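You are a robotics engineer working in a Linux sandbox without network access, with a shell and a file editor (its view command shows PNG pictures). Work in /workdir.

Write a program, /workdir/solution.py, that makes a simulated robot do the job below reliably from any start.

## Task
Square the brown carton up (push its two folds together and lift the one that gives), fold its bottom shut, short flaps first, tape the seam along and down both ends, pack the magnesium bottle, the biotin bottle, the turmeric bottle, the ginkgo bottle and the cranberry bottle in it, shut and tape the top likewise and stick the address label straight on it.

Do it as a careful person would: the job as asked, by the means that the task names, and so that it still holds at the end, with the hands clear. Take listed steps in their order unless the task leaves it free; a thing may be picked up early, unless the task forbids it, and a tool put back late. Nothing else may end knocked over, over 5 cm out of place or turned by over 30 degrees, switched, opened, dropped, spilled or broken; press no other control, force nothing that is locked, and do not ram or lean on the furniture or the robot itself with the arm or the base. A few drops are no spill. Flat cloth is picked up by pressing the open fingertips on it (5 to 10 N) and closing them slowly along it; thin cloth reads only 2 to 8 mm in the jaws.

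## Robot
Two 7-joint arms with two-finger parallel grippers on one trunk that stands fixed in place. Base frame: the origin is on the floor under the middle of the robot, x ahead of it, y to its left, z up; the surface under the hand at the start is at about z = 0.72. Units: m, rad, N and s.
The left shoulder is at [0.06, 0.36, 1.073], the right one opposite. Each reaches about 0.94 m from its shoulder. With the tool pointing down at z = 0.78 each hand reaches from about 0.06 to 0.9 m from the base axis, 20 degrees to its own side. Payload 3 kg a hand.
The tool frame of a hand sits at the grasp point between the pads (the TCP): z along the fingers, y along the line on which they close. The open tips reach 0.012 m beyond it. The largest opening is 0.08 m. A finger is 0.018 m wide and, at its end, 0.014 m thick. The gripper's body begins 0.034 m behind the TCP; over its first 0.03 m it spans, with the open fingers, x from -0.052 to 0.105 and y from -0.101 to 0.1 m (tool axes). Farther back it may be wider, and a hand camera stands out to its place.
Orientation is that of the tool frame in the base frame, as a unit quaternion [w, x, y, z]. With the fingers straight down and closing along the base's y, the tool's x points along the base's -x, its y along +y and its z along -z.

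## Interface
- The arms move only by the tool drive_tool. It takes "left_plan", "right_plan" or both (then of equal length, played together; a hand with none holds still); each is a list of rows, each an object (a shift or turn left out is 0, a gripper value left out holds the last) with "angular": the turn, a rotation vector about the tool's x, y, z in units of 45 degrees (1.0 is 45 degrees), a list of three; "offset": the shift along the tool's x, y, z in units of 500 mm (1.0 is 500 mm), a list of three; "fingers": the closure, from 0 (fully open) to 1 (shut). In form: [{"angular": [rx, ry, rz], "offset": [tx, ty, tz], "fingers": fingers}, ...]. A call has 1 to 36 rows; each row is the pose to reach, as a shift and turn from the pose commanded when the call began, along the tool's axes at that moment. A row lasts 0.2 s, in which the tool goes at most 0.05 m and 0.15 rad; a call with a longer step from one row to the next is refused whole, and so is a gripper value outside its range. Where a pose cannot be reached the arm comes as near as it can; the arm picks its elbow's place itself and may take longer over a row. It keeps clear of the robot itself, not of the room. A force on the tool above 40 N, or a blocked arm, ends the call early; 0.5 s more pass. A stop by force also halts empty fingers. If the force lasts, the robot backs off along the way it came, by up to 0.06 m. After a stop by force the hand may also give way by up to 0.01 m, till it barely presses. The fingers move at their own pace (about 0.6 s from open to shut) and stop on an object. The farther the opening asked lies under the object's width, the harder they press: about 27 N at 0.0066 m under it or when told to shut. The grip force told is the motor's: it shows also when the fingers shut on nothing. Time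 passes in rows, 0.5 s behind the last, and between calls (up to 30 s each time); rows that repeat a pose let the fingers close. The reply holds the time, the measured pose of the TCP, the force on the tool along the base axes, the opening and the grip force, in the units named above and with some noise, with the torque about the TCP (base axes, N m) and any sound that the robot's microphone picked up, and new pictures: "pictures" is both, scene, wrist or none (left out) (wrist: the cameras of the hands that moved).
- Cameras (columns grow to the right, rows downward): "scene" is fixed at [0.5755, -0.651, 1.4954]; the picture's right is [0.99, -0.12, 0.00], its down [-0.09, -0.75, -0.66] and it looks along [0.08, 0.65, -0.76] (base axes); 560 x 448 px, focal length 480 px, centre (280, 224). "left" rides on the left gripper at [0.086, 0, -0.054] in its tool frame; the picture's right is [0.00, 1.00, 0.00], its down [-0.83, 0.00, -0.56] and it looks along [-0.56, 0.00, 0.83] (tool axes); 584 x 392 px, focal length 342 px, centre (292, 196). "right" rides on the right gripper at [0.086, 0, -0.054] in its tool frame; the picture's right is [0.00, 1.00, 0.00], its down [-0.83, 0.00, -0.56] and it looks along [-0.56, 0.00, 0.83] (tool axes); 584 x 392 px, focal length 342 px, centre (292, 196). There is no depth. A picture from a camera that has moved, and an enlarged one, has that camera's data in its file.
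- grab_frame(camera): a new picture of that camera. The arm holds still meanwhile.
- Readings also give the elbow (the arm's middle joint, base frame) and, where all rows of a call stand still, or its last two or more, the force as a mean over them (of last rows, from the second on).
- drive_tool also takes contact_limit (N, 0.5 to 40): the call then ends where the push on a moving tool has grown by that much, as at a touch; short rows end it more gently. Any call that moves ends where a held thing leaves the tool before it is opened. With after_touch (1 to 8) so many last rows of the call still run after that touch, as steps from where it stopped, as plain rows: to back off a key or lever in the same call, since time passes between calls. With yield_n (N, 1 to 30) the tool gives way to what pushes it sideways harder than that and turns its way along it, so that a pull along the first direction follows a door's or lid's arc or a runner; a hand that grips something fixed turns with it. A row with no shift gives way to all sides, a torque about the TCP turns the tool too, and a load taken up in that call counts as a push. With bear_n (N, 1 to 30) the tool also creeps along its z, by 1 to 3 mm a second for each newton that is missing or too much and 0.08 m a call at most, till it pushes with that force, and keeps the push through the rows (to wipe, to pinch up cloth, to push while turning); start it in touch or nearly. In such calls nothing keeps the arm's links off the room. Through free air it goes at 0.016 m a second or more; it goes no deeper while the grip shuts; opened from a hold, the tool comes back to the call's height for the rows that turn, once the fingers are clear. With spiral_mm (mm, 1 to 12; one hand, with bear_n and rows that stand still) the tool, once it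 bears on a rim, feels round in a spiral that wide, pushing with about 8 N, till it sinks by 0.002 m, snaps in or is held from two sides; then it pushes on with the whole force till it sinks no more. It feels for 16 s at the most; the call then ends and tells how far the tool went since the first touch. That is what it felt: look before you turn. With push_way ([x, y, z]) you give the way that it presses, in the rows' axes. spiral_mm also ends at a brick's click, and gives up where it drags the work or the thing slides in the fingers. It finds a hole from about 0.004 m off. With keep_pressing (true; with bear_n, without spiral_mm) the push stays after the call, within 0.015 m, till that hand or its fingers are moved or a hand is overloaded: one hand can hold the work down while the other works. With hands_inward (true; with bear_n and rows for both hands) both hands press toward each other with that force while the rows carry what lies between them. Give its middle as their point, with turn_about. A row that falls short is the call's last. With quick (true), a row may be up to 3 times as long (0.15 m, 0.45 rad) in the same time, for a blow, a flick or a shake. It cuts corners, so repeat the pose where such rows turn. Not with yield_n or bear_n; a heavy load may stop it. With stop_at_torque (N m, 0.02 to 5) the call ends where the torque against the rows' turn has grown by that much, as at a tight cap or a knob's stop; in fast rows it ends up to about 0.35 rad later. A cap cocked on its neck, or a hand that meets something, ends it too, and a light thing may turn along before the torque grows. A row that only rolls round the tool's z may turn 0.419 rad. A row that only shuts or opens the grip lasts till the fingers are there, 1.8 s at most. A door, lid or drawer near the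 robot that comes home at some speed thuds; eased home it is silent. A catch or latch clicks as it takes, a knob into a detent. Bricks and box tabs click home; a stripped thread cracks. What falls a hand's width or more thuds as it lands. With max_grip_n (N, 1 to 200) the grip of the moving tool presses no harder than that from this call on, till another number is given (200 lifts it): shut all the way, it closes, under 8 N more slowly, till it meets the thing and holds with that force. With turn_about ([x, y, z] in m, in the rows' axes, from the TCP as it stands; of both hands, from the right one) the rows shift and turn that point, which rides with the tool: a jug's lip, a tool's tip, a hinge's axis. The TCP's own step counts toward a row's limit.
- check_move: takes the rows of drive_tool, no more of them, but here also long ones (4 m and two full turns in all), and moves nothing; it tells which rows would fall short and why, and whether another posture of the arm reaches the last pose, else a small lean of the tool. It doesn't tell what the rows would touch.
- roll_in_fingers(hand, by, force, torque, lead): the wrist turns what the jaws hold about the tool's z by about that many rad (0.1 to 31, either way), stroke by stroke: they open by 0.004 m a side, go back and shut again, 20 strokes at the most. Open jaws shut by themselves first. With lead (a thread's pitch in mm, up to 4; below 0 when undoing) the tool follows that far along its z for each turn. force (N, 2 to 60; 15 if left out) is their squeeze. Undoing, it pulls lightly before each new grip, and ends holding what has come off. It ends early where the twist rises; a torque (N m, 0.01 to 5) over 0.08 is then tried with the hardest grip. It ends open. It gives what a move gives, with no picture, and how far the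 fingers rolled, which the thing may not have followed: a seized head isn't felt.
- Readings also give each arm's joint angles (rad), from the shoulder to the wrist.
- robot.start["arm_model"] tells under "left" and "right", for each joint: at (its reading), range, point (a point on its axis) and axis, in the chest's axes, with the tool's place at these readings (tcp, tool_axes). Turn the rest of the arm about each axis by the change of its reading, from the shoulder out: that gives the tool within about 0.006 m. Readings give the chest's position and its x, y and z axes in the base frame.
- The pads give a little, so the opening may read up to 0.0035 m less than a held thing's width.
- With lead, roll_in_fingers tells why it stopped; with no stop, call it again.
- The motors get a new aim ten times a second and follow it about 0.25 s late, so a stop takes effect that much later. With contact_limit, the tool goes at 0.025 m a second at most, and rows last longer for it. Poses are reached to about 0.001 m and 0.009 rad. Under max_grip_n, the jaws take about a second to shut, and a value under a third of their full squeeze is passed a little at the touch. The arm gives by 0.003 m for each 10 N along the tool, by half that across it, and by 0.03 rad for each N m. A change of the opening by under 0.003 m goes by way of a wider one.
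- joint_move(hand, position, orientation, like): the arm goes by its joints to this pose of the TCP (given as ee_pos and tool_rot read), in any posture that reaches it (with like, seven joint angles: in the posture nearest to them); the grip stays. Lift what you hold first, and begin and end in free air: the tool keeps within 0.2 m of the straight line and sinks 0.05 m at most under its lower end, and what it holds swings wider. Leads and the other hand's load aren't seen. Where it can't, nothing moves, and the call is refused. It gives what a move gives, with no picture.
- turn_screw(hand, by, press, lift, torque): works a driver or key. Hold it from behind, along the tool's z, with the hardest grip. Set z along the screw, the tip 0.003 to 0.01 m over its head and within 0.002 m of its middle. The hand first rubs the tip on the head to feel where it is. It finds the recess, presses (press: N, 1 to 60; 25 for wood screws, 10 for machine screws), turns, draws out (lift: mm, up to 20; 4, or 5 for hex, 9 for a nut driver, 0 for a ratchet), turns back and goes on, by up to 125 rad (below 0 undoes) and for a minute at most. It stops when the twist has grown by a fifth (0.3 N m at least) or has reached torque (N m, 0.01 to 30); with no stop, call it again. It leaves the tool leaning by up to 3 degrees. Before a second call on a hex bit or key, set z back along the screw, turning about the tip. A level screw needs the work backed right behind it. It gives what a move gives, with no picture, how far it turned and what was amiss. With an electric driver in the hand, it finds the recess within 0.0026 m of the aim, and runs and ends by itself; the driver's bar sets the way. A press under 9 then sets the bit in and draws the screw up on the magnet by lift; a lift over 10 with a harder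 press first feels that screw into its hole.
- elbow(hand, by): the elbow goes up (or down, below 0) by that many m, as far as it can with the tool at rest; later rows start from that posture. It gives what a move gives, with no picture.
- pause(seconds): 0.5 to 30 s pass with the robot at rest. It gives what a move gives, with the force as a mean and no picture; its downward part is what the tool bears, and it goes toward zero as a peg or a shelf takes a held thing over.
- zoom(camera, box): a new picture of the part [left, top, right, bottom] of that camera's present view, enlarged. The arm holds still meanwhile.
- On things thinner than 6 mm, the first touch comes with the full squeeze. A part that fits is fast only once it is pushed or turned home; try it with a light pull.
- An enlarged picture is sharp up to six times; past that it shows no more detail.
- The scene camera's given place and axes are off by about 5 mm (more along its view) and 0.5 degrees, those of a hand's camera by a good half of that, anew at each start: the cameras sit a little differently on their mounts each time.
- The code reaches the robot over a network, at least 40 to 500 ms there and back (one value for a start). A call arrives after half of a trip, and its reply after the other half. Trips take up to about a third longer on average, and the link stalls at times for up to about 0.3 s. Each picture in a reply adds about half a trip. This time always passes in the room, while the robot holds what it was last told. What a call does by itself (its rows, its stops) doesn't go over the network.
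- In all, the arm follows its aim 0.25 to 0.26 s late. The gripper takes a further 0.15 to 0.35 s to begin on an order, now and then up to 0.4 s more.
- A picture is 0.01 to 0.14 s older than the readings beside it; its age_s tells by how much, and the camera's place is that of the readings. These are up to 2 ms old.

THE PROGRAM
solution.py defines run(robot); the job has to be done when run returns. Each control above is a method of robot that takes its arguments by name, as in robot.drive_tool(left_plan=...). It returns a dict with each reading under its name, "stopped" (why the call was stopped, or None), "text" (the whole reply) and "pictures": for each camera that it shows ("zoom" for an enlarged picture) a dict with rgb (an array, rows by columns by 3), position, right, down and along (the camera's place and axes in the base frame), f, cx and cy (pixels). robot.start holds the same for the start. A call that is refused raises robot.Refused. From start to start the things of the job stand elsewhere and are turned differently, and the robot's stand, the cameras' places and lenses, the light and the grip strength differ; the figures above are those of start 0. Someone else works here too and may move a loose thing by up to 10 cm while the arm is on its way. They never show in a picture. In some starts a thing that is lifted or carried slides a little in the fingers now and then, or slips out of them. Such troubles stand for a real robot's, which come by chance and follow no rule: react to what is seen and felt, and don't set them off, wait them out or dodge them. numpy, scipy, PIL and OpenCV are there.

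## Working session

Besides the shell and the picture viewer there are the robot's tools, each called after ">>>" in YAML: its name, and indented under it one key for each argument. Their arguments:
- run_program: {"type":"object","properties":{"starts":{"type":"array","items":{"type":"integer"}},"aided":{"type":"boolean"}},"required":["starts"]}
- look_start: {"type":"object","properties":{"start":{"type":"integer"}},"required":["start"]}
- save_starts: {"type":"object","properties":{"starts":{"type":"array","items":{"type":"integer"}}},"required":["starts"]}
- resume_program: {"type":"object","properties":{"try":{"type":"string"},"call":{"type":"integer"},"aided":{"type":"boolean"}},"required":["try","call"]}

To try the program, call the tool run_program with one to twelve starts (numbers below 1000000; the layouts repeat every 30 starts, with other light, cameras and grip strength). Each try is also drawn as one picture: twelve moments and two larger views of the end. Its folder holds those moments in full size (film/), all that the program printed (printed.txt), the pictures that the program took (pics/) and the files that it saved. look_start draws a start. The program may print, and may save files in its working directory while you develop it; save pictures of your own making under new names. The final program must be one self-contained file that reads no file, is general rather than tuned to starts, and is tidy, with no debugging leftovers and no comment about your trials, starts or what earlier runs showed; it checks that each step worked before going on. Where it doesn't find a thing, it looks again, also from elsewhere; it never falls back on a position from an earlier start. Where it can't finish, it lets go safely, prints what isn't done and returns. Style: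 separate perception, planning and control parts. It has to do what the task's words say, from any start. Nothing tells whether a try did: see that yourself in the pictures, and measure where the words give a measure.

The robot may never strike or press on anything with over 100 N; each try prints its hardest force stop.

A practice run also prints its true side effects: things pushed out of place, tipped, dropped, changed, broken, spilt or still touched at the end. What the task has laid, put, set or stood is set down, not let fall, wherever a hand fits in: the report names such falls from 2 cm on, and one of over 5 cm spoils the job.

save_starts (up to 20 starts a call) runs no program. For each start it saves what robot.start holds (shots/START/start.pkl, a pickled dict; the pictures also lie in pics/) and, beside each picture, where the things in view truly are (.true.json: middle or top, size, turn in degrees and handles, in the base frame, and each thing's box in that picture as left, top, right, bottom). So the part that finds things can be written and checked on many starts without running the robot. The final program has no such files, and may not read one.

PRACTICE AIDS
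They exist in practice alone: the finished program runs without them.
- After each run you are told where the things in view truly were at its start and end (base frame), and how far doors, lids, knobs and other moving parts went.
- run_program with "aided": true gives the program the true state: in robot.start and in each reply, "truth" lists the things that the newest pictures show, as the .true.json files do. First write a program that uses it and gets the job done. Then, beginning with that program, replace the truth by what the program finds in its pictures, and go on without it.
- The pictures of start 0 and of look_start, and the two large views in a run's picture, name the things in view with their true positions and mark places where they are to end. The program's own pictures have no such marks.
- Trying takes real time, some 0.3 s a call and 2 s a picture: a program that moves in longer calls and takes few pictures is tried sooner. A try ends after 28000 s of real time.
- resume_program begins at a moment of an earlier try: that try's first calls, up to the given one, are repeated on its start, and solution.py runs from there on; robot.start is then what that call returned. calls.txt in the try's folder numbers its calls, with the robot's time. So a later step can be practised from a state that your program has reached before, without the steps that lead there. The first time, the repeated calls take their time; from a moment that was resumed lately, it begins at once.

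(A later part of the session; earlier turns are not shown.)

```bash
cd /workdir; cat dev/src/20_planning.py dev/src/30_control.py
```

```text
# ======================================================================================== planning
# These functions only compute poses of the hands. Most work in a frame of the carton.

HIGH, CARRY_HEIGHT, CARTON_FLOOR = 1.12, 0.95, TABLE + 0.0075
SHOULDER = {hand: vec(0.06, 0.36 * SIDE[hand]) for hand in HANDS}
CAMERA_IN_TOOL = Pose(vec(0.086, 0, -0.054), axes(vec(-0.56, 0, 0.83), Y))
ROLLER_IN_TOOL, ROLLER_RADIUS = vec(-0.1875, -0.031, 0.003), 0.012
GUN_GRIP = Pose(vec(-0.045, -0.017, 0.032), DOWN)

# Arm postures, as joint angles, for the kinds of work.
POSTURES = {
    "down": {"left": (0.3, 0.4, 0.2, 1.8, 0.0, 1.0, 0.5), "right": (0.0, 0.5, 0.0, 1.7, 0.0, 1.0, 0.0)},
    "from the side": {"left": (0.08, 0.46, 0.17, 1.82, 1.38, 1.12, 0.94), "right": (-0.65, 0.51, 0.53, 1.82, 0.99, 1.34, 0.93)},
    "against the sides": {"left": (0.04, 0.66, 0.41, 1.99, 1.78, 0.97, 0.0), "right": (-0.67, 0.64, 0.63, 2.17, 1.27, 1.1, 0.07)},
    "across": {"left": (0.46, 0.77, 0.43, 1.27, -0.32, 1.17, -0.66), "right": (-0.3, 0.7, 0.3, 1.6, 0.2, 1.0, -1.5)},
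    "level pinch": {"left": (1.13, 1.08, 0.05, 1.74, -1.98, 1.49, 1.27)},
    "upright pinch": {"left": (0.86, 0.77, 0.08, 1.86, -2.18, 1.31, -0.45)},
    "forward": {"left": (0.04, 0.8, 0.24, 1.6, -2.0, 0.4, 0.4)},
    "looking back": {"left": (0.5, 0.1, 0.3, 1.9, -0.2, 1.0, 0.5), "right": (-0.1, 0.6, 0.5, 1.4, -0.5, 1.0, -2.6)},
}


def pointing(heading, dip):
    """Fingers level at this heading, then dipped; the hand's camera is on top, and ahead once they point down."""
    return turn(Z, heading) @ turn(Y, dip) @ axes(X, Z)


def from_side(hand, dip):
    return pointing(-90 * SIDE[hand], dip)


def tip_at(point, R, gap=None, edge=0.0):
    """The pose that puts the fingers' end at a point: its edge on the camera's side (1) or the other one (-1)."""
    return Pose(point - R @ vec(0.009 * edge, 0, 0.012), R, gap)


def looking(eye, target):
    """The pose in which the hand's camera is at eye and looks at the target, with the fingers beyond it."""
    along = unit(target - eye)
    return (Pose(eye, axes(along, np.cross(Z, along))) @ CAMERA_IN_TOOL.inverse()).opened(0.08)


def carton_viewpoints(carton, wide):
    middle = carton_frame(carton).p
    back, out = (0.18, 0.33) if wide else (0.22, 0.22)
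    height = (1.19 if carton["stance"] == UPSIDE_DOWN else 1.15) + 0.04 * wide
    return {hand: looking(vec(middle[0] - back, middle[1] + out * SIDE[hand], height), middle) for hand in HANDS}


def side_viewpoint(hand, carton):
    middle = carton_frame(carton).p
    return looking(vec(0.44, middle[1] + 0.38 * SIDE[hand], 1.16), middle)


def seam_viewpoints(carton):
    """From where the right camera sees the seam with its far end, and the left one with its near end."""
    rim = rim_frame(carton)
    return {"right": rim @ Pose(vec(0.17, -0.04, 0.12), pointing(0, 72), 0.08),
            "left": looking(rim.point(vec(-0.27, 0.1, 0.24)), rim.point(vec(-0.03, 0, -0.02)))}


def viewpoints(hand, near):
    """Places for a camera with what to look at: around the place where a thing was, then all over the table."""
    targets = [vec(near["x"], near["y"], TABLE)] if near else []
    targets += [vec(0.75, y * SIDE[hand], TABLE) for y in (0.38, 0.15, -0.05)]
    return [(vec(min(target[0] - 0.22, 0.64), target[1] + aside, 1.1), target) for target in targets for aside in (0.1, -0.1)]


def within(frame, path):
    return [frame @ pose for pose in path]


def half_turned(carton):
    """The same standing carton, described from its other end."""
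    flaps = dict(zip(FLAPS, (carton[name] for name in FLAPS[2:] + FLAPS[:2])))
    return {**carton, **flaps, "yaw": wrap(carton["yaw"] + 180)}


def astray(thing, goal, reach, angle):
    return np.hypot(thing["x"] - goal["x"], thing["y"] - goal["y"]) > reach or abs(wrap(thing["yaw"] - goal["yaw"])) > angle


def carry_frames(carton, goal, lift=0.0, count=12):
    """Frames of the carton on its way to the goal frame, its lowest corner so far above the table."""
    start = carton_frame(carton)
    corners, spin = start.local(np.vstack(carton_shape(carton))), rotation_between(start.R, goal.R)
    frames = []
    for k in np.linspace(0, 1, count + 1):
        frame = Pose(start.p + k * (goal.p - start.p), start.R @ Rotation.from_rotvec(k * spin).as_matrix())
        frames.append(frame.moved((TABLE + lift - frame.point(corners)[:, 2].min()) * Z))
    return frames + [goal]


def flap_pinch(carton, goal):
    """In the carton's frame: the left hand pinching the more upright long flap, to slide the carton to the goal."""
    name = "left" if abs(carton["left"]) < abs(carton["right"]) + 10 else "right"
    out, z = on_flap(carton[name], 0.059, SIDE_WALL, 0)
    midway = carton["yaw"] + wrap(goal["yaw"] - carton["yaw"]) / 2
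    heading = min((0, 180), key=lambda turned: abs(wrap(turned + midway - 80)))
    return Pose(vec(0, SIDE[name] * out, WALL / 2 + z), pointing(heading, 90), 0.03)


# ------------------------------------------------------------------------------- room on the table

def flat_spot(table_edge, bottles):
    """Where the flat carton is squared up: its bottom flaps out over the table's edge, clear of the bottles."""
    x = table_edge + 0.083
    nearest = min([place["y"] for place in bottles.values() if place["x"] < x + 0.17], default=1.0)
    return {"x": x, "y": min(-0.1, nearest - 0.215), "yaw": 0.0}


def standing_spot(table_edge, bottles, stance, folded):
    """Where the squared carton stands: across for folding its bottom in, lengthwise for all that follows."""
    nearest = min([place["y"] for place in bottles.values() if place["x"] < table_edge + 0.24], default=1.0)
    y = min(-0.122, nearest - 0.19)
    if stance == UPRIGHT:
        return {"x": table_edge + 0.083, "y": y, "yaw": 0.0}
    return {"x": table_edge + 0.112, "y": y, "yaw": 0.0} if folded else {"x": table_edge + 0.134, "y": y, "yaw": -90.0}


def in_the_way(place):
    """Whether a bottle stands where the carton will be handled, or too far off to be packed from there."""
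    return place["y"] < 0.06 or np.linalg.norm(vec(place["x"], place["y"]) - SHOULDER["left"]) > 0.81


def bottle_spot(others, bare, table_edge):
    """A place on the bare table, to the left of the carton, that is well away from the other bottles."""
    x, y = np.meshgrid(MAP_X, MAP_Y, indexing="ij")
    room = np.min([np.hypot(x - place["x"], y - place["y"]) for place in others] + [np.full(x.shape, 0.1)], axis=0)
    fitting = (x > table_edge + 0.045) & (x < 0.78) & (y > 0.11) & (y < 0.28)
    return best_place((fitting * (room + 0.05 * bare))[None])[0]


def gun_spot(gun, carton, goal):
    """The nearest place at which the tape gun is clear of the flat carton's way and of the fingers at its fold."""
    outline = np.vstack([ring(GUN_ROLL_RADIUS, GUN_ROLL, 24), patch((-0.155, 0), (0.0, 0.0))]) @ np.eye(2, 3)
    frames = [place_of({name: carton[name] + k * (goal[name] - carton[name]) for name in goal}) for k in (0.4, 0.6, 0.8, 1)]

    def clear(place):
        for frame in frames:
            x, y, _ = frame.local(place_of(place).point(outline)).T
            if np.any((np.abs(x) < 0.14) & (y > -0.265) | (np.abs(x) < 0.04) & (y > -0.3)):
                return False
        return True

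    shifts = sorted(patch((0, 0.08), (-0.08, 0), 0.005), key=np.linalg.norm)
    places = [{**gun, "x": gun["x"] + dx, "y": gun["y"] + dy} for dx, dy in shifts]
    return next((place for place in places if clear(place)), places[-1])


# ------------------------------------------------------------------------------------ squaring up
# In the place of the lying carton: the middle of the wall on the table, z from the table's top.

def left_fold_pose(y, z, lean):
    return tip_at(vec(0, y, z), pointing(-90, 90 - lean), 0.0, 1)


def right_fold_pose(y, z, lean):
    return tip_at(vec(0, y, z), pointing(90, 90 - lean), 0.0, 1)


def folds_at(corner, left_fold, force):
    """The fingertips at both folds with the carton opened so far, squeezing with about this force."""
    lean = np.interp(corner, (20, 50), (7, 28))
    height = max(0.0037, 0.018 * sin(lean) + 0.0015)
    left = left_fold - 0.5 * (height - 0.0037) * cos(corner) / sin(corner) - 0.0006 * force
    right = left_fold - LENGTH - WIDTH * cos(corner) + 0.0006 * force
    return left_fold_pose(left, height, lean), right_fold_pose(right, 0.0075 + WIDTH * sin(corner), 10)


def overbend_pose(corner):
    """The right fingertip on the rising wall."""
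    radius, sag = np.interp(corner, (90, 110), (WIDTH, 0.135)), np.interp(corner, (90, 110), (0.015, 0))
    return right_fold_pose(-LENGTH / 2 - radius * cos(corner) - CARD * sin(corner),
                           CARD + radius * sin(corner) - CARD * cos(corner) - sag, 0)


LYING_PINCH = Pose(vec(-0.112, -0.034, 0.002), axes(X, Y))


# --------------------------------------------------------------------------------------- the flaps
# In the rim's frame.

def on_flap(angle, radius, wall, proud=CARD):
    """How far out from the middle and how high a point of a flap's outer face is."""
    return wall - radius * sin(angle) + proud * cos(angle), radius * cos(angle) + proud * sin(angle)


def pinch_fold(hand, deep):
    """Fold a short flap down with one finger and, holding it, draw the far long flap over it with the other.

    The carton stands across, and the frame's x points to that long flap. The light carton stays where it is because
    the long flap is squeezed toward the finger that presses. A deep fold needs the flap to lean inward already.
    Gives the ways in, down, shut and out.
    """
    side = SIDE[hand]
    inset = 0.092 if deep else 0.056

    def pose(out, z, roll=30, gap=0.08):
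        R = turn(Y, -roll) @ from_side(hand, 14)
        return tip_at(vec(SIDE_WALL - inset, side * out, z), R, gap, -1).moved((gap / 2 + 0.014) * vec(cos(roll), 0, sin(roll)))

    arc = [on_flap(angle, 0.033, END_WALL) for angle in np.linspace(0, 90, 10)]
    out, low = END_WALL - 0.033, -0.0095
    if deep:
        stages = [(30, 0.076), (30, 0.072), (30, 0.068), (30, 0.064), (30, 0.06), (29, 0.056), (28, 0.052), (26, 0.048),
                  (24, 0.044)] + [(roll, 0.04) for roll in range(21, -1, -3)]
    else:
        stages = [(30, gap) for gap in np.arange(0.076, 0.015, -0.004)]
    shut = [pose(out, low, *stage) for stage in stages + stages[-2:2:-1]]
    return ([pose(arc[0][0] + back, arc[0][1] - SHORT_DROP) for back in (0.05, 0.015)],
            [pose(y, z - SHORT_DROP) for y, z in arc] + [pose(out, low)], shut,
            [pose(out, 0.008, gap=0.064), pose(END_WALL + 0.04, 0.008, gap=0.064)])


def long_flap_push(hand, angle):
    """Both fingertips of a hand against a standing long flap."""
    out, z = on_flap(angle, 0.048, SIDE_WALL)
    return tip_at(vec(0, SIDE[hand] * (out + 0.018 * max(0, sin(30 - angle))), z), from_side(hand, 30), 0.07, -1)


def long_flap_spread(hand, angle):
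    """The shut fingers inside a long flap that is bent outward so far."""
    side = SIDE[hand]
    R = pointing(90 * side, 90 + np.interp(angle, (40, 70), (15, 0)))
    return tip_at(vec(0, side * (WIDTH / 2 + 0.058 * sin(angle)), 0.058 * cos(angle)), R, 0.0, np.clip((90 - angle) / 17, -1, 1))


def long_flap_lift(hand, angle, x, gap):
    """The fingertips under a long flap that lies spread, and behind it as it is brought up and over."""
    R = from_side(hand, np.interp(angle, (-90, 0, 60), (20, 25, 35)))
    normal = vec(0, SIDE[hand] * cos(angle), sin(angle))
    out, z = on_flap(angle, 0.055, SIDE_WALL, CARD + 0.009 * abs(R[:, 0] @ normal))
    return tip_at(vec(x, SIDE[hand] * out, z), R, gap)


def short_flap_push(hand, end, angle, gap, radius):
    """The hand's finger behind the short flap at the far (1) or near (-1) end."""
    out, z = on_flap(angle, np.interp(angle, (30, 90), (0.06, radius)), END_WALL)
    return tip_at(vec(end * out + max(gap / 2, 0.014), SIDE[hand] * 0.04, z - SHORT_DROP), from_side(hand, 40), gap, -1)


def seam_hold(x, y, z):
    """The left hand astride the seam, a finger on each long flap."""
    return tip_at(vec(x, y, z), pointing(180, 110), 0.08, 1)


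def seam_sweep(angle):
    """The left hand bringing the left long flap down with its left finger, to end astride the seam."""
    out, z = on_flap(angle, np.interp(angle, (0, 90), (0.055, 0.037)), SIDE_WALL)
    return seam_hold(-0.05, out - 0.04, z)


def side_hold(z):
    """The left hand on the left long flap, out of the tape's way."""
    return tip_at(vec(0, 0.058, z), from_side("left", 25), 0.08, -1)


def side_squeeze(hand, clearance):
    """In the frame of the carton upside down: fingertips on a long wall, placed for tipping it over."""
    point = vec(-0.06, SIDE[hand] * (WIDTH / 2 + CARD + clearance), 0.029)
    return tip_at(point, turn(Y, -40) @ from_side(hand, 12), 0.04, 1)


# ------------------------------------------------------------------------------------------ taping
# In the frame of the lid's middle, seen in its plane of x and z.

def gun_pose(x, z, slant):
    """The roller at this point, the gun hanging straight down or slanted with its handle toward the robot."""
    R = turn(Y, -slant) @ np.column_stack([Z, X, Y])
    return Pose(vec(x, 0, z) - R @ ROLLER_IN_TOOL, R)


class TapePoint(NamedTuple):
    """The roller's middle, the direction (from x toward z) in which the carton bears it, the gun's slant, the force."""
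    x: float
    z: float
    bearing: float
    slant: float
    force: float

    @property
    def normal(self):
        return vec(cos(self.bearing), 0, sin(self.bearing))

    @property
    def give(self):
        """How far the arm yields there for each newton."""
        lever = np.linalg.norm(np.cross(gun_pose(0, 0, self.slant).p, self.normal))
        return 0.00025 + 0.022 * lever ** 2


def tape_path():
    """Up the far wall and onto the seam; then along the seam and down the near wall."""
    end, r, k = LENGTH / 2 + CARD, ROLLER_RADIUS, 0.004

    def corner(x, bearings, slant):
        return [TapePoint(x + (r + k) * cos(b), -k + (r + k) * sin(b), b, slant, 5.5) for b in bearings]

    first = ([TapePoint(end + r, z, 0, 0, 5.5) for z in (-0.048, -0.048, -0.048, -0.036, -0.024, -0.012, -k)]
             + corner(end - k, (20, 40, 60, 80), 0) + [TapePoint(x, r, 90, 0, 7) for x in (0.098, 0.09, 0.075, 0.06, 0.045)])
    second = ([TapePoint(x, r, 90, np.interp(-x, (-0.045, 0.09), (0, 70)), 7) for x in np.linspace(0.045, -0.1, 9)]
              + corner(k - end, (100, 120, 140, 160, 180), 70)
              + [TapePoint(-end - r, z, 180, 70, 5.5) for z in (-0.01, -0.02, -0.03, -0.04, -0.05)])
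    return first, second


# ------------------------------------------------------------------------------- bottles and label

# Places in the carton, in the order of packing: x, y, the hand's turn, and its lean away from the short flap.
PACKING = {"magnesium": (0.0, 0.0, -45, 0), "biotin": (0.05, -0.028, 0, 8), "turmeric": (0.05, 0.029, 0, 8),
           "ginkgo": (-0.05, -0.029, -180, 8), "cranberry": (-0.05, 0.029, -180, 8)}


def cap_grip(bottle, place, R):
    return Pose(vec(place["x"], place["y"], TABLE + bottle.height - 0.001), R)


def reaching(place):
    """How the left hand is turned to take a bottle from above; for a far one it points outward, camera up."""
    dx, dy = vec(place["x"], place["y"]) - SHOULDER["left"]
    distance = np.hypot(dx, dy)
    if distance < 0.78:
        return DOWN
    return pointing(np.degrees(np.arctan2(dy, dx)), np.interp(distance, (0.78, 0.83, 0.87), (80, 68, 58)))


def label_hand(dip):
    """Fingers pointing ahead and dipped, one above the other."""
    return axes(vec(cos(dip), 0, -sin(dip)), Y)


def label_pinch(label):
    """The pads close on the label's free end, in a plane through the line where it leaves the feeder."""
    R = label_hand(32)
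    bend = vec(0.038 - LABEL_LENGTH / 2, 0, 0)
    return place_of(label, label["z"]) @ Pose(bend - 0.034 * R[:, 2], R, 0.05)


def label_lay(slope, dip):
    """In the lid's frame: the label's far end rests on the lid and the label rises from there to the fingers."""
    R = label_hand(dip)
    return Pose(vec(0.05 - 0.075 * cos(slope), -0.03, 0.075 * sin(slope)) - 0.034 * R[:, 2], R)

# ========================================================================================= control


class Trouble(Exception):
    """A move did not go as planned; the step may be tried again."""


class GiveUp(Exception):
    """The job cannot be finished."""


class Arms:
    """Drives the two arms along poses given in the base frame."""

    def __init__(self, robot):
        self.robot = robot
        self.reply = robot.start
        self.aim = {hand: self.pose(hand) for hand in HANDS}

    def pose(self, hand):
        w, x, y, z = self.reply[hand + "_tool_rot"]
        return Pose(np.array(self.reply[hand + "_ee_pos"], float), Rotation.from_quat([x, y, z, w]).as_matrix())

    def gap(self, hand):
        return self.reply[hand + "_finger_gap"]

    def force(self, hand):
        return np.array(self.reply.get(hand + "_mean force", self.reply[hand + "_wrist_force"]), float)

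    def heard(self, sound):
        return any("heard" in line and sound in line for line in self.reply["text"].splitlines())

    def move(self, step=0.04, swing=0.12, **arguments):
        """Lead one hand or both through their waypoints, in rows of at most step m and swing rad.

        Tells whether a touch that was asked for (contact_limit) ended the move.
        """
        ways = {hand: arguments.pop(hand) for hand in HANDS if hand in arguments}
        ways = {hand: [way] if isinstance(way, Pose) else list(way) for hand, way in ways.items()}
        rows = {hand: [] for hand in ways}
        here = dict(self.aim)
        for goals in zip(*ways.values()):
            legs = {hand: (here[hand], goal, rotation_between(here[hand].R, goal.R)) for hand, goal in zip(ways, goals)}
            count = max(max(np.linalg.norm(goal.p - start.p) / step, np.linalg.norm(spin) / swing)
                        for start, goal, spin in legs.values())
            count = max(1, int(np.ceil(count - 1e-6)))
            for hand, (start, goal, spin) in legs.items():
                rows[hand] += [Pose(start.p + k * (goal.p - start.p),
                                    start.R @ Rotation.from_rotvec(k * spin).as_matrix(), goal.gap)
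                               for k in np.arange(1, count + 1) / count]
                here[hand] = goal
        total = len(next(iter(rows.values())))
        return any(self._drive({hand: row[i:i + 36] for hand, row in rows.items()}, arguments)
                   for i in range(0, total, 36))

    def _drive(self, rows, options):
        plans = {hand + "_plan": [self._row(hand, pose) for pose in poses] for hand, poses in rows.items()}
        self.reply = self.robot.drive_tool(**plans, **options)
        stopped = self.reply["stopped"]
        short = [hand for hand in rows if hand + " hand out of reach" in self.reply["text"]]
        for hand, poses in rows.items():
            led_astray = stopped or hand in short or "bear_n" in options
            self.aim[hand] = self.pose(hand) if led_astray else poses[-1].opened(None)
        if stopped:
            if "contact_limit" in options and "as much as was asked" in stopped:
                return True
            raise Trouble(stopped)
        for hand in short:
            if np.linalg.norm(self.aim[hand].p - rows[hand][-1].p) > 0.015:
                raise Trouble(f"the {hand} hand does not reach its goal")
        return False

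    def _row(self, hand, pose):
        start = self.aim[hand]
        row = {"offset": (start.local(pose.p) / 0.5).tolist(),
               "angular": (rotation_between(start.R, pose.R) / (np.pi / 4)).tolist()}
        if pose.gap is not None:
            row["fingers"] = float(np.clip(1 - pose.gap / 0.08, 0, 1))
        return row

    def shift(self, hand, shift, **options):
        return self.move(**{hand: self.aim[hand].moved(shift)}, **options)

    def grip(self, hand, gap, **options):
        self.move(**{hand: self.aim[hand].opened(gap)}, **options)
        return self.gap(hand)

    def press(self, hand, force, rows=5):
        """Bear straight down with this force and keep doing so while the other hand works."""
        here = self.aim[hand]
        self.move(**{hand: [here] * rows}, bear_n=force, push_way=(-Z @ here.R).tolist(), keep_pressing=True)

    def weigh(self, hand, seconds=0.6):
        self.reply = self.robot.pause(seconds=seconds)
        return self.force(hand)

    def settle(self, **goals):
        """Go to these poses and take out what the arms miss them by; gives what had to be added to each."""
        self.move(**goals, step=0.005)
        for _ in range(2):
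            self.move(**{hand: self.aim[hand].moved(0.7 * (goal.p - self.pose(hand).p)) for hand, goal in goals.items()})
        return {hand: self.aim[hand].p - goal.p for hand, goal in goals.items()}

    def rise(self, height):
        """Lift the hands that are lower than this."""
        low = {hand: pose.at_height(height) for hand, pose in self.aim.items() if pose.p[2] < height - 0.005}
        if low:
            self.move(**low)

    def repose(self, hand, pose, posture):
        """Go to a pose in free air by the joints, ending near the named posture."""
        x, y, z, w = Rotation.from_matrix(pose.R).as_quat().tolist()
        try:
            self.reply = self.robot.joint_move(hand=hand, position=pose.p.tolist(), orientation=[w, x, y, z],
                                               like=list(POSTURES[posture][hand]))
        except self.robot.Refused as refusal:
            raise Trouble(str(refusal)) from refusal
        self.aim[hand] = self.pose(hand)

    def picture(self, hand):
        return self.robot.grab_frame(camera=hand)["pictures"][hand]
```

```bash
cd /workdir; sed -n 1,340p dev/src/40_job.py
```

```text
# ========================================================================================= the job


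class Job:
    """Looks at the carton, does the step that its state calls for, and looks again to see what came of it."""
    TRIES = 4

    def __init__(self, robot):
        self.arms = Arms(robot)
        self.cameras = {hand: Camera(hand) for hand in HANDS}
        self.carton = None
        self.expected = []
        self.table_edge = None
        self.bare_table = None
        self.bottles = {}
        self.gun = self.gun_home = self.label = None
        self.in_hand = dict.fromkeys(HANDS)
        self.sealed = set()
        self.packed = []
        self.labelled = False
        self.tries = {}

    def run(self):
        self.survey()
        self.work()

    def work(self):
        while True:
            try:
                self.look()
                step = self.next_step()
                if step is None:
                    return
                self.tries[step.__name__] = self.tries.get(step.__name__, 0) + 1
                if self.tries[step.__name__] > self.TRIES + 5 * (step == self.pack):
                    raise GiveUp(f"the step '{step.__name__.replace('_', ' ')}' does not succeed")
                step()
            except Trouble as trouble:
                print("Trying again:", trouble)
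                self.tries["trouble"] = self.tries.get("trouble", 0) + 1
                if self.tries["trouble"] > 12:
                    raise GiveUp(str(trouble)) from trouble
                self.back_off()

    def next_step(self):
        carton = self.carton
        less, more = sorted((carton["left"], carton["right"]))
        if carton["stance"] == LYING:
            if any(in_the_way(place) for place in self.bottles.values()):
                return self.make_room
            opened = carton["corner"] > 12
            if astray(carton, self.spot(), 0.009 + 0.025 * opened, 3 + 2 * opened) or carton["x"] > self.table_edge + 0.094:
                return self.draw_near
            return self.square_up if opened else self.push_folds
        if carton["stance"] == UPSIDE_DOWN:
            if "bottom" in self.sealed:
                return self.tip_over
            if less > 30:
                return self.seal
            if astray(carton, self.spot(), 0.025, 8):
                return self.slide
            return self.fold_bottom_in if more < 38 else self.fold_bottom_shut
        if carton["stance"] == ON_END:
            return self.stand_upright
        if "top" in self.sealed:
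            return None if self.labelled else self.stick_label
        if len(self.packed) < len(BOTTLES):
            if more > -70:
                return self.slide if not self.packed and more > -20 and astray(carton, self.spot(), 0.012, 5) else self.spread_flaps
            return self.pack
        return self.seal if less > 30 else self.shut_top

    def spot(self):
        """Where the carton belongs for the work that is due."""
        carton = self.carton
        if carton["stance"] == LYING:
            return flat_spot(self.table_edge, self.bottles)
        return standing_spot(self.table_edge, self.bottles, carton["stance"], max(carton["left"], carton["right"]) >= 38)

    # ------------------------------------------------------------------------------------- looking

    def view(self, hand):
        hands = {name: self.arms.pose(name).opened(self.arms.gap(name)) for name in HANDS}
        return View(self.arms.picture(hand), self.cameras[hand], hands)

    def views_from(self, **poses):
        self.arms.move(**poses)
        return [self.view(hand) for hand in poses]

    def seek(self, name, find, hand, near):
        """Look for a thing from one place after another, beginning where it is thought to be."""
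        views = []
        for eye, target in viewpoints(hand, near):
            views = views[-1:] + self.views_from(**{hand: looking(eye, target)})
            found = find(views) if len(views) > 1 else None
            if found:
                return found
        raise GiveUp(f"the {name} is nowhere to be seen")

    def survey(self):
        front = self.views_from(left=Pose(vec(0.52, 0.1, 1.08), DOWN, 0.08), right=Pose(vec(0.5, -0.24, 1.08), DOWN, 0.08))
        above = self.views_from(left=Pose(vec(0.7, 0.1, 1.07), pointing(90, 90)), right=Pose(vec(0.7, -0.4, 1.07), pointing(-90, 90)))
        carton = find_flat_carton(front) or find_flat_carton(above)
        if carton is None:
            raise GiveUp("the flat carton is nowhere to be seen")
        self.carton = calibrate(self.cameras, carton, front + above)
        left = front[:1] + self.views_from(left=Pose(vec(0.7, 0.32, 1.05), pointing(90, 90)))
        self.table_edge = find_table_edge(above + left[1:])
        self.bare_table = bare_table(left)
        self.label = find_label(left, LABEL_ON_FEEDER, np.arange(-60, 61, 4))
        self.gun = self.gun_home = find_gun([front[1], above[1]]) or self.seek("tape gun", find_gun, "right", None)
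        for bottle in BOTTLES:
            self.bottles[bottle.name] = find_bottle(left, bottle) or self.seek_bottle(bottle, None)

    def seek_bottle(self, bottle, near):
        return self.seek(bottle.name + " bottle", lambda views: find_bottle(views, bottle), "left", near)

    def look(self):
        """Find the carton anew with both cameras, from a second pair of places if the first leaves doubt."""
        guesses = self.expected + [self.carton]
        self.part_hands()
        for wide in (False, True):
            poses = carton_viewpoints(guesses[0], wide)
            for hand, pose in poses.items():
                self.come(hand, pose, "down")
            if self.recognise([self.view(hand) for hand in HANDS], guesses):
                self.expected = []
                return
        raise Trouble("the carton cannot be made out")

    def recognise(self, views, guesses):
        carton, support = track_carton(views, guesses)
        if support > 0.6:
            standing = carton["stance"] in (UPSIDE_DOWN, UPRIGHT)
            self.carton = half_turned(carton) if standing and abs(wrap(carton["yaw"] + 45)) > 90 else carton
        return support > 0.6

    def glance(self, *hands):
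        """Bring the carton's state up to date from where these hands are; tells how far it has moved."""
        before = self.carton
        if not self.recognise([self.view(hand) for hand in hands], self.expected + [before]):
            raise Trouble("the carton cannot be made out")
        self.expected = []
        return np.hypot(self.carton["x"] - before["x"], self.carton["y"] - before["y"])

    def expect(self, **changes):
        self.expected.insert(0, {**self.carton, **changes})

    # -------------------------------------------------------------------------------------- moving

    def come(self, hand, pose, posture):
        """Bring a hand through the free air to a pose, by its joints if it has to turn far."""
        arms = self.arms
        if np.linalg.norm(rotation_between(arms.aim[hand].R, pose.R)) > 0.9:
            arms.repose(hand, pose.at_height(max(pose.p[2], HIGH - 0.04)), posture)
        arms.move(**{hand: [pose.at_height(max(pose.p[2], arms.aim[hand].p[2])), pose]})

    def stand_by(self, hand):
        """Take a hand out of the other's way, to where its camera sees the carton."""
        self.come(hand, side_viewpoint(hand, self.carton), "down")

    def part_hands(self):
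        """Lift the hands, and take each to its own side of the carton."""
        self.arms.rise(HIGH - 0.04)
        lacking = {hand: 0.13 - SIDE[hand] * (pose.p[1] - carton_frame(self.carton).p[1]) for hand, pose in self.arms.aim.items()}
        aside = {hand: self.arms.aim[hand].moved(SIDE[hand] * way * Y) for hand, way in lacking.items() if way > 0.02}
        if aside:
            self.arms.move(**aside)

    def back_off(self):
        """Put down or let go of what is held, and take the hands up and away."""
        arms = self.arms
        for hand in HANDS[::-1]:
            for action in (self.unload, self.withdraw):
                try:
                    action(hand)
                except Trouble as trouble:
                    print("While backing off:", trouble)
        arms.rise(HIGH - 0.04)

    def unload(self, hand):
        held = self.in_hand[hand]
        if held and self.arms.gap(hand) > 0.012:
            self.arms.shift(hand, 0.02 * Z)
            if held == "gun":
                self.arms.move(right=self.arms.aim[hand].at_height(1.17))
                self.put_gun(self.gun)
            else:
                self.arms.move(left=self.arms.aim[hand].at_height(CARRY_HEIGHT))
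                self.put_bottle(held)
        self.in_hand[hand] = None

    def withdraw(self, hand):
        arms = self.arms
        here = arms.aim[hand]
        if here.p[2] < HIGH - 0.06:
            if 0.001 < arms.gap(hand) < 0.02:
                arms.grip(hand, 0.03)
            arms.move(**{hand: here.moved(-0.06 * here.R[:, 2])}, step=0.02)

    def pinch(self, pose, posture, approach=0.05):
        """Close the left fingers on a flap."""
        self.come("left", pose.moved(-approach * pose.R[:, 2]), posture)
        self.arms.move(left=pose, step=0.02)
        if not 0.001 < self.arms.grip("left", 0.0) < 0.006:
            raise Trouble("the fingers did not catch the flap")

    def let_go_of_flap(self):
        if self.arms.gap("left") < 0.001:
            raise Trouble("the flap has slipped from the fingers")
        self.arms.grip("left", 0.03)
        self.arms.shift("left", 0.07 * Z)

    def carry_by_flap(self, *stations):
        """Bring the pinched carton into one stance and place after the other, and let go of it."""
        grip = carton_frame(self.carton).inverse() @ self.arms.aim["left"]
        for start, goal in zip((self.carton, *stations), stations):
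            self.expected.insert(0, goal)
            frames = carry_frames(start, carton_frame(goal), 0.003 * (start["stance"] == goal["stance"]))
            self.arms.move(left=[frame @ grip for frame in frames], step=0.02)
        self.let_go_of_flap()

    # ---------------------------------------------------------------------------------- squaring up

    def make_room(self):
        self.stand_by("right")
        for bottle in BOTTLES:
            if in_the_way(self.bottles[bottle.name]):
                self.move_bottle_aside(bottle)

    def draw_near(self):
        """Drag the lying carton to the table's edge under two fingertips."""
        arms, goal = self.arms, self.spot()
        aside = gun_spot(self.gun, self.carton, goal)
        if astray(self.gun, aside, 0.002, 1):
            self.stand_by("left")
            self.take_gun()
            self.put_gun(aside)
            return
        corner = self.carton["corner"]
        touch = tip_at(vec(0, -WIDTH * cos(corner) * (0.5 if corner < 12 else 1), 2 * CARD + WIDTH * sin(corner)), DOWN, 0.08)
        start = place_of(self.carton) @ touch
        self.stand_by("left")
        self.come("right", start.moved(0.03 * Z), "down")
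        arms.move(right=start.moved(0.002 * Z), step=0.01)
        arms.move(right=[arms.aim["right"]] * 5, bear_n=6)
        self.expect(**goal)
        arms.move(right=(place_of(goal) @ touch).at_height(arms.aim["right"].p[2]), step=0.01, swing=0.05, bear_n=6)
        arms.shift("right", 0.05 * Z)

    def push_folds(self):
        """Push the two folds together, lift the one that gives, and open the carton till it stays partly open."""
        arms, place = self.arms, place_of(self.carton)
        left, right = LENGTH / 2, -LENGTH / 2 - WIDTH
        starts = {"left": place @ left_fold_pose(left + 0.005, 0.0037, 7), "right": place @ right_fold_pose(right - 0.005, 0.009, 10)}
        for hand, pose in starts.items():
            self.come(hand, pose.at_height(0.95), "down")
        arms.move(**{hand: pose.moved(0.02 * Z) for hand, pose in starts.items()})
        trim = arms.settle(**starts)
        across = place.R[:, 1]

        def squeeze(inward, lift=0.0):
            arms.move(left=starts["left"].moved(trim["left"] - inward * across),
                      right=starts["right"].moved(trim["right"] + inward * across + lift * Z))
            return (arms.force("left") - arms.force("right")) @ across / 2, (arms.pose("left").p - arms.pose("right").p) @ across

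        for inward in np.arange(0.004, 0.015, 0.0012):
            force, span = squeeze(inward)
            if force > 7:
                break
        else:
            raise Trouble("the fingers did not meet the folds")
        for more, lift in ((0.0015, 0.01), (0.003, 0.02), (0.005, 0.02), (0.007, 0.02), (0.009, 0.022)):
            if span - squeeze(inward + more, lift)[1] > 0.0027:
                break
        if span - (arms.pose("left").p - arms.pose("right").p) @ across < 0.0015:
            raise Trouble("the fold did not rise")
        fold = place.local(arms.pose("left").point(vec(0.009, 0, 0.012)))[1]
        path = [folds_at(corner, fold - 0.0004 * (corner - 15), np.interp(corner, (20, 30, 50), (8, 5.5, 3.5)))
                for corner in range(20, 51, 5)]
        self.expect(corner=19.0, y=self.carton["y"] - 0.014)
        arms.move(**{hand: [(place @ poses[i]).moved(trim[hand]) for poses in path] for i, hand in enumerate(HANDS)},
                  step=0.005, swing=0.03)
        lowered = place @ right_fold_pose(fold - 0.014 - LENGTH - WIDTH * cos(18), CARD + WIDTH * sin(18), 10)
        arms.move(right=lowered, step=0.008)
        arms.move(left=arms.aim["left"].moved(0.005 * across + 0.15 * Z), right=lowered.moved(-0.015 * across))

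    def square_up(self):
        """Holding the carton by a flap, bend it past square till it springs back to square; then stand it up."""
        arms, place = self.arms, place_of(self.carton)
        self.stand_by("right")
        self.pinch((place @ LYING_PINCH).opened(0.03), "level pinch", 0.042)
        for _ in range(3):
            corner = self.carton["corner"]
            if corner > 82:
                break
            start = place @ overbend_pose(corner - 1)
            self.come("right", start.moved(-0.02 * place.R[:, 1]), "down")
            self.expect(corner=86.0)
            arms.move(right=[place @ overbend_pose(angle) for angle in np.linspace(corner, 132, 16)], step=0.02)
            for angle in np.arange(133.5, 143, 1.5):
                arms.move(right=place @ overbend_pose(angle))
                if np.linalg.norm(arms.force("right")) > 5:
                    break
            arms.move(right=[place @ overbend_pose(back) for back in np.linspace(angle, 70, 8)], step=0.02)
            arms.shift("right", -0.03 * place.R[:, 1] + 0.15 * Z)
            self.stand_by("right")
            self.glance("right")
            place = place_of(self.carton)
        if self.carton["corner"] < 78:
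            raise Trouble("the carton does not stay square")
        spot = standing_spot(self.table_edge, self.bottles, UPSIDE_DOWN, False)
        self.carry_by_flap(new_carton(UPSIDE_DOWN, **spot, corner=self.carton["corner"]))

    def slide(self):
        """Turn and shift the standing carton by an upright flap."""
        goal = {**self.carton, **self.spot()}
        if goal["left"] >= 38 and self.carton["yaw"] < -45:
            goal["yaw"] = -180.0
        self.stand_by("right")
        self.pinch(carton_frame(self.carton) @ flap_pinch(self.carton, goal), "across")
        self.carry_by_flap(goal)

    # ---------------------------------------------------------------------------------- the bottom

    def fold_bottom_in(self):
        """Fold the short flaps down, and a long one over them far enough to keep them there."""
        arms, deep = self.arms, self.carton["left"] > 20
        frame = rim_frame(self.carton) @ level(0, 0, 0, 90)
        ways = {hand: [within(frame, part) for part in pinch_fold(hand, deep)] for hand in HANDS}
        for hand in HANDS:
            self.come(hand, ways[hand][0][0].moved(0.06 * SIDE[hand] * Y), "from the side")
        self.expect(far=85.0, near=85.0, left=45.0 if deep else 28.0)
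        for part, step in enumerate((0.02, 0.006, 0.04, 0.01)):
            arms.move(**{hand: ways[hand][part] for hand in HANDS}, step=step)
            if part == 1 and min(arms.force(hand)[2] for hand in HANDS) < 3:
                raise Trouble("a short flap is not under the finger")

    def fold_bottom_shut(self):
        """Press the leaning long flap down, which pins the carton, and fold the other one over."""
```

```bash
cd /workdir; sed -n 341,700p dev/src/40_job.py
```

```text
        arms, rim = self.arms, rim_frame(self.carton)
        second, first = sorted(HANDS, key=self.carton.get)
        angles = {first: (20, 45, 62, 80, 97, 97, 97, 97, 95, 75, 55, 35, 15),
                  second: (-15, 0, 5, 5, 0, 30, 60, 80, 95, 75, 55, 35, 15)}
        ways = {hand: [rim @ long_flap_push(hand, angle) for angle in angles[hand]] for hand in HANDS}
        for hand in HANDS:
            self.come(hand, ways[hand][0].moved(vec(0, 0.05 * SIDE[hand], 0.03)), "from the side")
        arms.move(**{hand: way[0] for hand, way in ways.items()})
        self.expect(**{first: 52.0, second: 44.0})
        arms.move(**ways, step=0.006)
        arms.move(**{hand: arms.aim[hand].moved(vec(0, 0.03 * SIDE[hand], 0.06)) for hand in HANDS})

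    def tip_over(self):
        """Take the carton between both hands and lay it on its end, the open top toward the robot."""
        arms, frame = self.arms, carton_frame(self.carton)
        goal = new_carton(ON_END, self.table_edge + 0.148, -0.18, 0.0, 180 - self.carton["corner"])
        for hand in HANDS:
            self.come(hand, (frame @ side_squeeze(hand, 0.03)).moved(0.05 * Z), "against the sides")
        arms.move(**{hand: frame @ side_squeeze(hand, 0.015) for hand in HANDS})
        for clearance in np.arange(-0.003, -0.0125, -0.0015):
            arms.move(**{hand: frame @ side_squeeze(hand, clearance) for hand in HANDS}, step=0.004)
            if (arms.force("left") - arms.force("right")) @ frame.R[:, 1] / 2 > 8:
                break
        else:
            raise Trouble("the hands did not meet the carton")
        self.expected = [goal]
        frames = carry_frames(self.carton, carton_frame(goal) @ Pose(np.zeros(3), turn(Y, 180)), 0.01)
        arms.move(**{hand: [way @ side_squeeze(hand, clearance) for way in frames[:-1]] for hand in HANDS}, step=0.02)
        arms.move(**{hand: [frames[-1] @ side_squeeze(hand, c) for c in (clearance, 0.004, 0.025)] for hand in HANDS}, step=0.005)

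    def stand_upright(self):
        frame = carton_frame(self.carton)
        self.stand_by("right")
        self.pinch(frame @ Pose(vec(0, SIDE_WALL, WALL / 2 + 0.064), pointing(0, 90), 0.04), "upright pinch")
        upright = new_carton(UPRIGHT, self.table_edge + 0.135, -0.146, 0.0, self.carton["corner"])
        self.carry_by_flap(upright, {**upright, **standing_spot(self.table_edge, self.bottles, UPRIGHT, False)})

    # -------------------------------------------------------------------------------------- taping

    def take_gun(self):
        arms = self.arms
        for _ in range(4):
            believed = self.gun
            grip = place_of(believed) @ GUN_GRIP
            self.come("right", grip.moved(0.05 * grip.R[:, 0] + 0.21 * Z).opened(0.08), "down")
            self.gun = find_gun([self.view("right")]) or self.seek("tape gun", find_gun, "right", believed)
            if not astray(self.gun, believed, 0.015, 6):
                break
        grip = place_of(self.gun) @ GUN_GRIP
        arms.move(right=[grip.moved(0.08 * Z).opened(0.05), grip.moved(0.025 * Z)])
        arms.settle(right=grip)
        if abs(arms.grip("right", 0.0) - 0.022) > 0.004:
            arms.grip("right", 0.05)
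            raise Trouble("the fingers did not catch the tape gun's handle")
        self.in_hand["right"] = "gun"
        arms.shift("right", 0.04 * Z, step=0.02)

    def put_gun(self, place):
        arms, grip = self.arms, place_of(place) @ GUN_GRIP
        if arms.aim["right"].R[2, 2] > -0.9:
            arms.move(right=[Pose(vec(0.5, -0.4, 1.1), gun_pose(0, 0, 90).R), Pose(vec(0.6, -0.43, 1.0), DOWN), grip.moved(0.08 * Z)])
        arms.move(right=[grip.moved(0.04 * Z), grip.moved(0.012 * Z)])
        arms.move(right=grip.moved(-0.008 * Z), step=0.004, contact_limit=3)
        arms.grip("right", 0.05)
        self.in_hand["right"], self.gun = None, place
        arms.shift("right", 0.1 * Z)

    def seal(self):
        """Press the two leaning long flaps down and tape them."""
        rim = rim_frame(self.carton)
        self.come("right", Pose(vec(0.55, -0.42, HIGH - 0.04), DOWN), "down")
        self.come("left", rim @ seam_hold(-0.045, 0, 0.065), "down")
        self.arms.move(left=rim @ seam_hold(-0.045, 0, -0.003), step=0.006)
        self.arms.press("left", 16)
        self.tape()

    def tape(self):
        """With the left hand holding the flaps shut, run the gun up the far end, along the seam and down the near end."""
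        arms = self.arms
        end = "bottom" if self.carton["stance"] == UPSIDE_DOWN else "top"
        self.expect(**dict.fromkeys(FLAPS, 90.0))
        self.stand_by("right")
        self.glance("right")
        lid = lid_frame(self.carton)
        self.take_gun()
        first, second = tape_path()
        start = first[0]
        above = lid @ gun_pose(start.x + 0.028, 0.08, 0)
        arms.move(right=[arms.aim["right"]._replace(p=vec(0.68, -0.45, above.p[2] - 0.07)),
                         Pose(vec(0.7, -0.4, above.p[2] - 0.03), pointing(90, 90)), above.moved(vec(-0.015, -0.16, 0))])
        arms.move(right=[lid @ gun_pose(start.x + out, z, 0) for out, z in ((0.028, 0.03), (0.028, start.z), (0.014, start.z))])
        weight = arms.weigh("right", 1.0)
        miss = lid.local(arms.pose("right").point(ROLLER_IN_TOOL)) - lid.local(arms.aim["right"].point(ROLLER_IN_TOOL))
        if not arms.move(right=lid @ gun_pose(start.x - 0.014, start.z, 0), step=0.003, contact_limit=2.5):
            raise Trouble("the tape gun did not meet the carton")
        depth = start.x - lid.local(arms.pose("right").point(ROLLER_IN_TOOL))[0]
        track = lid.moved(-lid.R @ miss)
        depth = self.roll_along(track, first, depth, weight)
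        here = arms.aim["left"]
        arms.move(left=[here.moved(0.04 * Z), here.moved(vec(-0.01, 0.1, 0.07)),
                        Pose(here.p + vec(-0.01, 0.14, 0.07), pointing(-120, 60)), lid @ side_hold(0.04), lid @ side_hold(0.004)])
        arms.press("left", 20, 8)
        self.roll_along(track, second, depth, weight)
        away = second[-1].x
        arms.move(right=[lid @ gun_pose(away - out, z, slant) for out, z, slant in ((0.038, -0.05, 65), (0.068, 0, 60), (0.068, 0.1, 40))],
                  step=0.01)
        arms.shift("left", vec(0, 0.05, 0.08))
        self.put_gun(self.gun_home if end == "top" else self.gun)
        self.inspect_tape(end)

    def roll_along(self, lid, path, depth, weight):
        """Lead the roller along the path, trimming its depth by the force with which the carton bears it."""
        for point in path:
            for _ in range(4):
                sunk = -(depth + point.give * point.force) * point.normal
                self.arms.move(right=(lid @ gun_pose(point.x, point.z, point.slant)).moved(lid.R @ sunk), step=0.008, swing=0.06)
                excess = (self.arms.force("right") - weight) @ lid.R @ point.normal - point.force
                depth -= np.clip(0.5 * point.give * excess, -0.002, 0.002)
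                if excess > -2:
                    break
        return depth

    def inspect_tape(self, end):
        self.part_hands()
        poses = seam_viewpoints(self.carton)
        for hand in HANDS:
            self.come(hand, poses[hand], "looking back")
        views = [self.view(hand) for hand in HANDS]
        if self.recognise(views, [self.carton]) and min(self.carton[flap] for flap in HANDS) > 80:
            bare = bare_parts_of_seam(views, self.carton)
            if bare:
                print(f"The {end} has no tape " + " and ".join(bare))
            else:
                self.sealed.add(end)

    # ------------------------------------------------------------------------------------- packing

    def spread_flaps(self):
        """Bend the long top flaps outward till they stay level, out of the hand's way."""
        arms, rim = self.arms, rim_frame(self.carton)
        first = {hand: -self.carton[hand] - 14 for hand in HANDS}
        ways = {hand: [rim @ long_flap_spread(hand, angle) for angle in (*np.linspace(first[hand], 168, 14), 148, 128, 108, 88, 70)]
                for hand in HANDS}
        for hand in HANDS:
            self.come(hand, ways[hand][0].moved(vec(0, 0.1 * SIDE[hand], 0.1)), "across")
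        arms.move(**{hand: [way[0].moved(0.05 * Z), way[0]] for hand, way in ways.items()})
        self.expect(left=-92.0, right=-92.0)
        arms.move(**ways, step=0.007)

    def take_bottle(self, bottle, orient):
        """Grip a bottle by its cap and lift it; orient tells how to turn the hand for a place."""
        arms = self.arms
        for _ in range(4):
            believed = self.bottles[bottle.name]
            grip = cap_grip(bottle, believed, orient(believed))
            self.come("left", grip.moved(0.1 * Z).opened(0.08), "down")
            place = find_bottle([self.view("left")], bottle) or self.seek_bottle(bottle, believed)
            self.bottles[bottle.name] = place
            if not astray(place, believed, 0.012, 1):
                break
        grip = cap_grip(bottle, place, grip.R)
        arms.move(left=grip.moved(0.03 * Z).opened(bottle.cap_width + 0.022))
        arms.move(left=grip, step=0.01)
        if abs(arms.grip("left", 0.0) - bottle.cap_width + 0.001) > 0.003:
            arms.grip("left", 0.07)
            raise Trouble(f"the fingers did not catch the {bottle.name} bottle")
        self.in_hand["left"] = grip
        arms.move(left=grip.at_height(CARRY_HEIGHT), step=0.025)

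    def put_bottle(self, pose):
        arms = self.arms
        arms.move(left=[pose.at_height(CARRY_HEIGHT), pose.moved(0.012 * Z)], step=0.03)
        arms.move(left=pose.moved(-0.008 * Z), step=0.004, contact_limit=3)
        arms.grip("left", arms.gap("left") + 0.007)
        self.in_hand["left"] = None
        arms.move(left=arms.aim["left"].at_height(CARRY_HEIGHT))

    def move_bottle_aside(self, bottle):
        others = [place for name, place in self.bottles.items() if name != bottle.name]
        spot = bottle_spot(others, self.bare_table, self.table_edge)
        self.take_bottle(bottle, reaching)
        self.put_bottle(cap_grip(bottle, spot, self.arms.aim["left"].R))
        self.bottles[bottle.name] = spot

    def pack(self):
        arms = self.arms
        self.stand_by("right")
        for bottle in BOTTLES:
            if bottle.name in self.packed:
                continue
            x, y, yaw, lean = PACKING[bottle.name]
            held = turn(Y, -lean) @ DOWN
            self.take_bottle(bottle, lambda place: held)
            rim = rim_frame(self.carton)
            arms.move(left=Pose(rim.point(vec(0, 0.2, 0)), turn(Z, yaw / 2) @ held).at_height(CARRY_HEIGHT))
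            arms.move(left=arms.aim["left"]._replace(R=rim.R @ turn(Z, yaw) @ held))
            self.glance("right")
            rim = rim_frame(self.carton)
            slot = (rim @ Pose(vec(x, y, 0), turn(Z, yaw) @ held)).at_height(CARTON_FLOOR + bottle.height - 0.001)
            self.put_bottle(slot)
            self.packed.append(bottle.name)
            del self.bottles[bottle.name]
            arms.move(left=[Pose(rim.point(vec(0, 0.2, 0)), R).at_height(CARRY_HEIGHT) for R in (turn(Z, yaw / 2) @ DOWN, DOWN)])

    # ------------------------------------------------------------------------------------- the top

    def shut_top(self):
        """Fold the short flaps down and the long ones over them; one hand always presses, so the carton stays put."""
        arms, carton, rim = self.arms, self.carton, rim_frame(self.carton)

        def bring_over(hand, x, gap):
            way = [rim @ long_flap_lift(hand, angle, x, gap) for angle in np.linspace(carton[hand] - 12, 86, 20)]
            outside = way[0].moved(0.038 * SIDE[hand] * rim.R[:, 1])
            arms.move(**{hand: [arms.aim[hand].moved(vec(0, 0.03 * SIDE[hand], 0.04)), outside.moved(0.07 * Z), outside, way[0]]})
            arms.move(**{hand: way}, step=0.01)

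        def fold_short(hand, end, gap, radius):
            way = [rim @ short_flap_push(hand, end, angle, gap, radius) for angle in np.linspace(-15, 92, 13)]
            arms.move(**{hand: [arms.aim[hand].at_height(way[0].p[2] + 0.05), way[0].moved(0.05 * Z), way[0]]})
            arms.move(**{hand: way}, step=0.008)
            arms.press(hand, 14)

        for hand in HANDS:
            self.come(hand, rim @ Pose(vec(0, 0.17 * SIDE[hand], 0.12), from_side(hand, 40), 0.0), "from the side")
        self.expect(far=88.0, near=88.0, right=45.0, left=13.0)
        if carton["right"] < 20:
            hold = rim @ tip_at(vec(-0.02, 0.066, 0), from_side("left", 40), 0.04, -1)
            arms.move(left=[hold.moved(0.05 * Z), hold])
            arms.press("left", 14)
            fold_short("right", 1, 0.0, 0.05)
            fold_short("left", -1, 0.08, 0.066)
        bring_over("right", 0.085, 0.0)
        arms.press("right", 14)
        if carton["left"] < 0:
            bring_over("left", -0.03, 0.06)
            arms.move(left=[rim @ long_flap_lift("left", angle, -0.03, 0.06) for angle in (75, 55, 35, 15, -5)], step=0.015)
        way = [rim @ seam_sweep(angle) for angle in np.linspace(-10, 86, 11)]
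        arms.move(left=[arms.aim["left"].moved(vec(-0.02, 0.03, 0.07)), Pose(way[0].p + vec(-0.02, 0.04, 0.09), pointing(-120, 60)),
                        way[0].moved(0.06 * Z), way[0]])
        arms.move(left=way, step=0.01)
        arms.press("left", 20)
        arms.move(right=[arms.aim["right"].moved(vec(0, -0.04, 0.05)), arms.aim["right"]._replace(p=vec(0.64, -0.38, HIGH - 0.04))])
        self.expected = []
        self.tape()

    def label_on_lid(self):
        """Look at the carton from the right, and find the label on its lid."""
        self.stand_by("right")
        views = [self.view("right")]
        if not self.recognise(views, [self.carton]):
            raise Trouble("the carton cannot be made out")
        return find_label(views, lid_frame(self.carton).p[2], self.carton["yaw"] + np.arange(-88, 90, 4), self.carton)

    def stick_label(self):
        label = self.label_on_lid()
        if label is None:
            self.take_label()
            self.lay_label()
            self.stand_by("left")
            label = self.label_on_lid()
            if label is None:
                raise Trouble("the label is not on the lid")
        self.press_label(label)
        label = self.label_on_lid()
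        if label is None:
            raise Trouble("the label has not stayed on the lid")
        if abs(wrap(label["yaw"] - self.carton["yaw"], 90)) > 8:
            raise GiveUp("the label sticks askew")
        self.labelled = True

    def take_label(self):
        """Pinch the label's free end and draw it off the feeder."""
        arms = self.arms
        self.label = self.seek("label", lambda views: find_label(views, LABEL_ON_FEEDER, np.arange(-60, 61, 4)), "left", self.label)
        pinch, feeder = label_pinch(self.label), place_of(self.label)
        self.come("left", pinch.moved(-0.07 * pinch.R[:, 2]), "forward")
        arms.move(left=pinch, step=0.02)
        arms.grip("left", 0.0)
        arms.move(left=[pinch.opened(None).moved(feeder.R @ vec(-back, 0, up))
                        for back, up in ((0.02, 0.005), (0.06, 0.015), (0.11, 0.03), (0.14, 0.08))], step=0.01)
        arms.move(left=arms.aim["left"].at_height(0.99), step=0.03)

    def lay_label(self):
        arms = self.arms
        self.glance("right")
        way = [lid_frame(self.carton) @ label_lay(*angles)
               for angles in ((52, 32), (45, 34), (35, 37), (25, 40), (15, 44), (7, 48), (1, 48))]
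        arms.move(left=[way[0].at_height(0.99), way[0].moved(0.03 * Z)], step=0.03)
        arms.move(left=way, step=0.01)
        arms.grip("left", 0.012)
        back = -place_of(self.carton).R[:, 0]
        arms.shift("left", 0.05 * back + 0.005 * Z, step=0.005)
        arms.shift("left", 0.03 * back + 0.15 * Z)

    def press_label(self, label):
        """Dab the label down all over with the right fingertips."""
        arms = self.arms
        dabs = [place_of(label, label["z"]) @ tip_at(vec(x, y, 0), DOWN, 0.0) for x in (0, 0.038, -0.038) for y in (-0.018, 0.018)]
        self.stand_by("left")
        self.come("right", dabs[0].moved(0.02 * Z), "down")
        for dab in dabs:
            arms.move(right=[arms.aim["right"].at_height(dab.p[2] + 0.012), dab.moved(0.012 * Z)], step=0.02)
            if not arms.move(right=dab.moved(-0.006 * Z), step=0.003, contact_limit=3):
                raise Trouble("the fingers did not meet the lid")
            arms.move(right=[arms.aim["right"]] * 5, bear_n=8)
        arms.shift("right", 0.1 * Z)

    def undone(self):
        """The parts of the job that are not known to be done."""
        parts = [("squaring the carton", self.carton is not None and self.carton["stance"] != LYING),
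                 ("shutting and taping the bottom", "bottom" in self.sealed),
                 *((f"packing the {bottle.name} bottle", bottle.name in self.packed) for bottle in BOTTLES),
                 ("shutting and taping the top", "top" in self.sealed), ("sticking the label on", self.labelled)]
        return [name for name, done in parts if not done]


def run(robot):
    job = Job(robot)
    try:
        job.run()
    except (GiveUp, Trouble) as reason:
        print("Giving up:", reason)
        job.back_off()
    undone = job.undone()
    print("Not done: " + "; ".join(undone) if undone else "The carton is packed, taped and labelled.")
```

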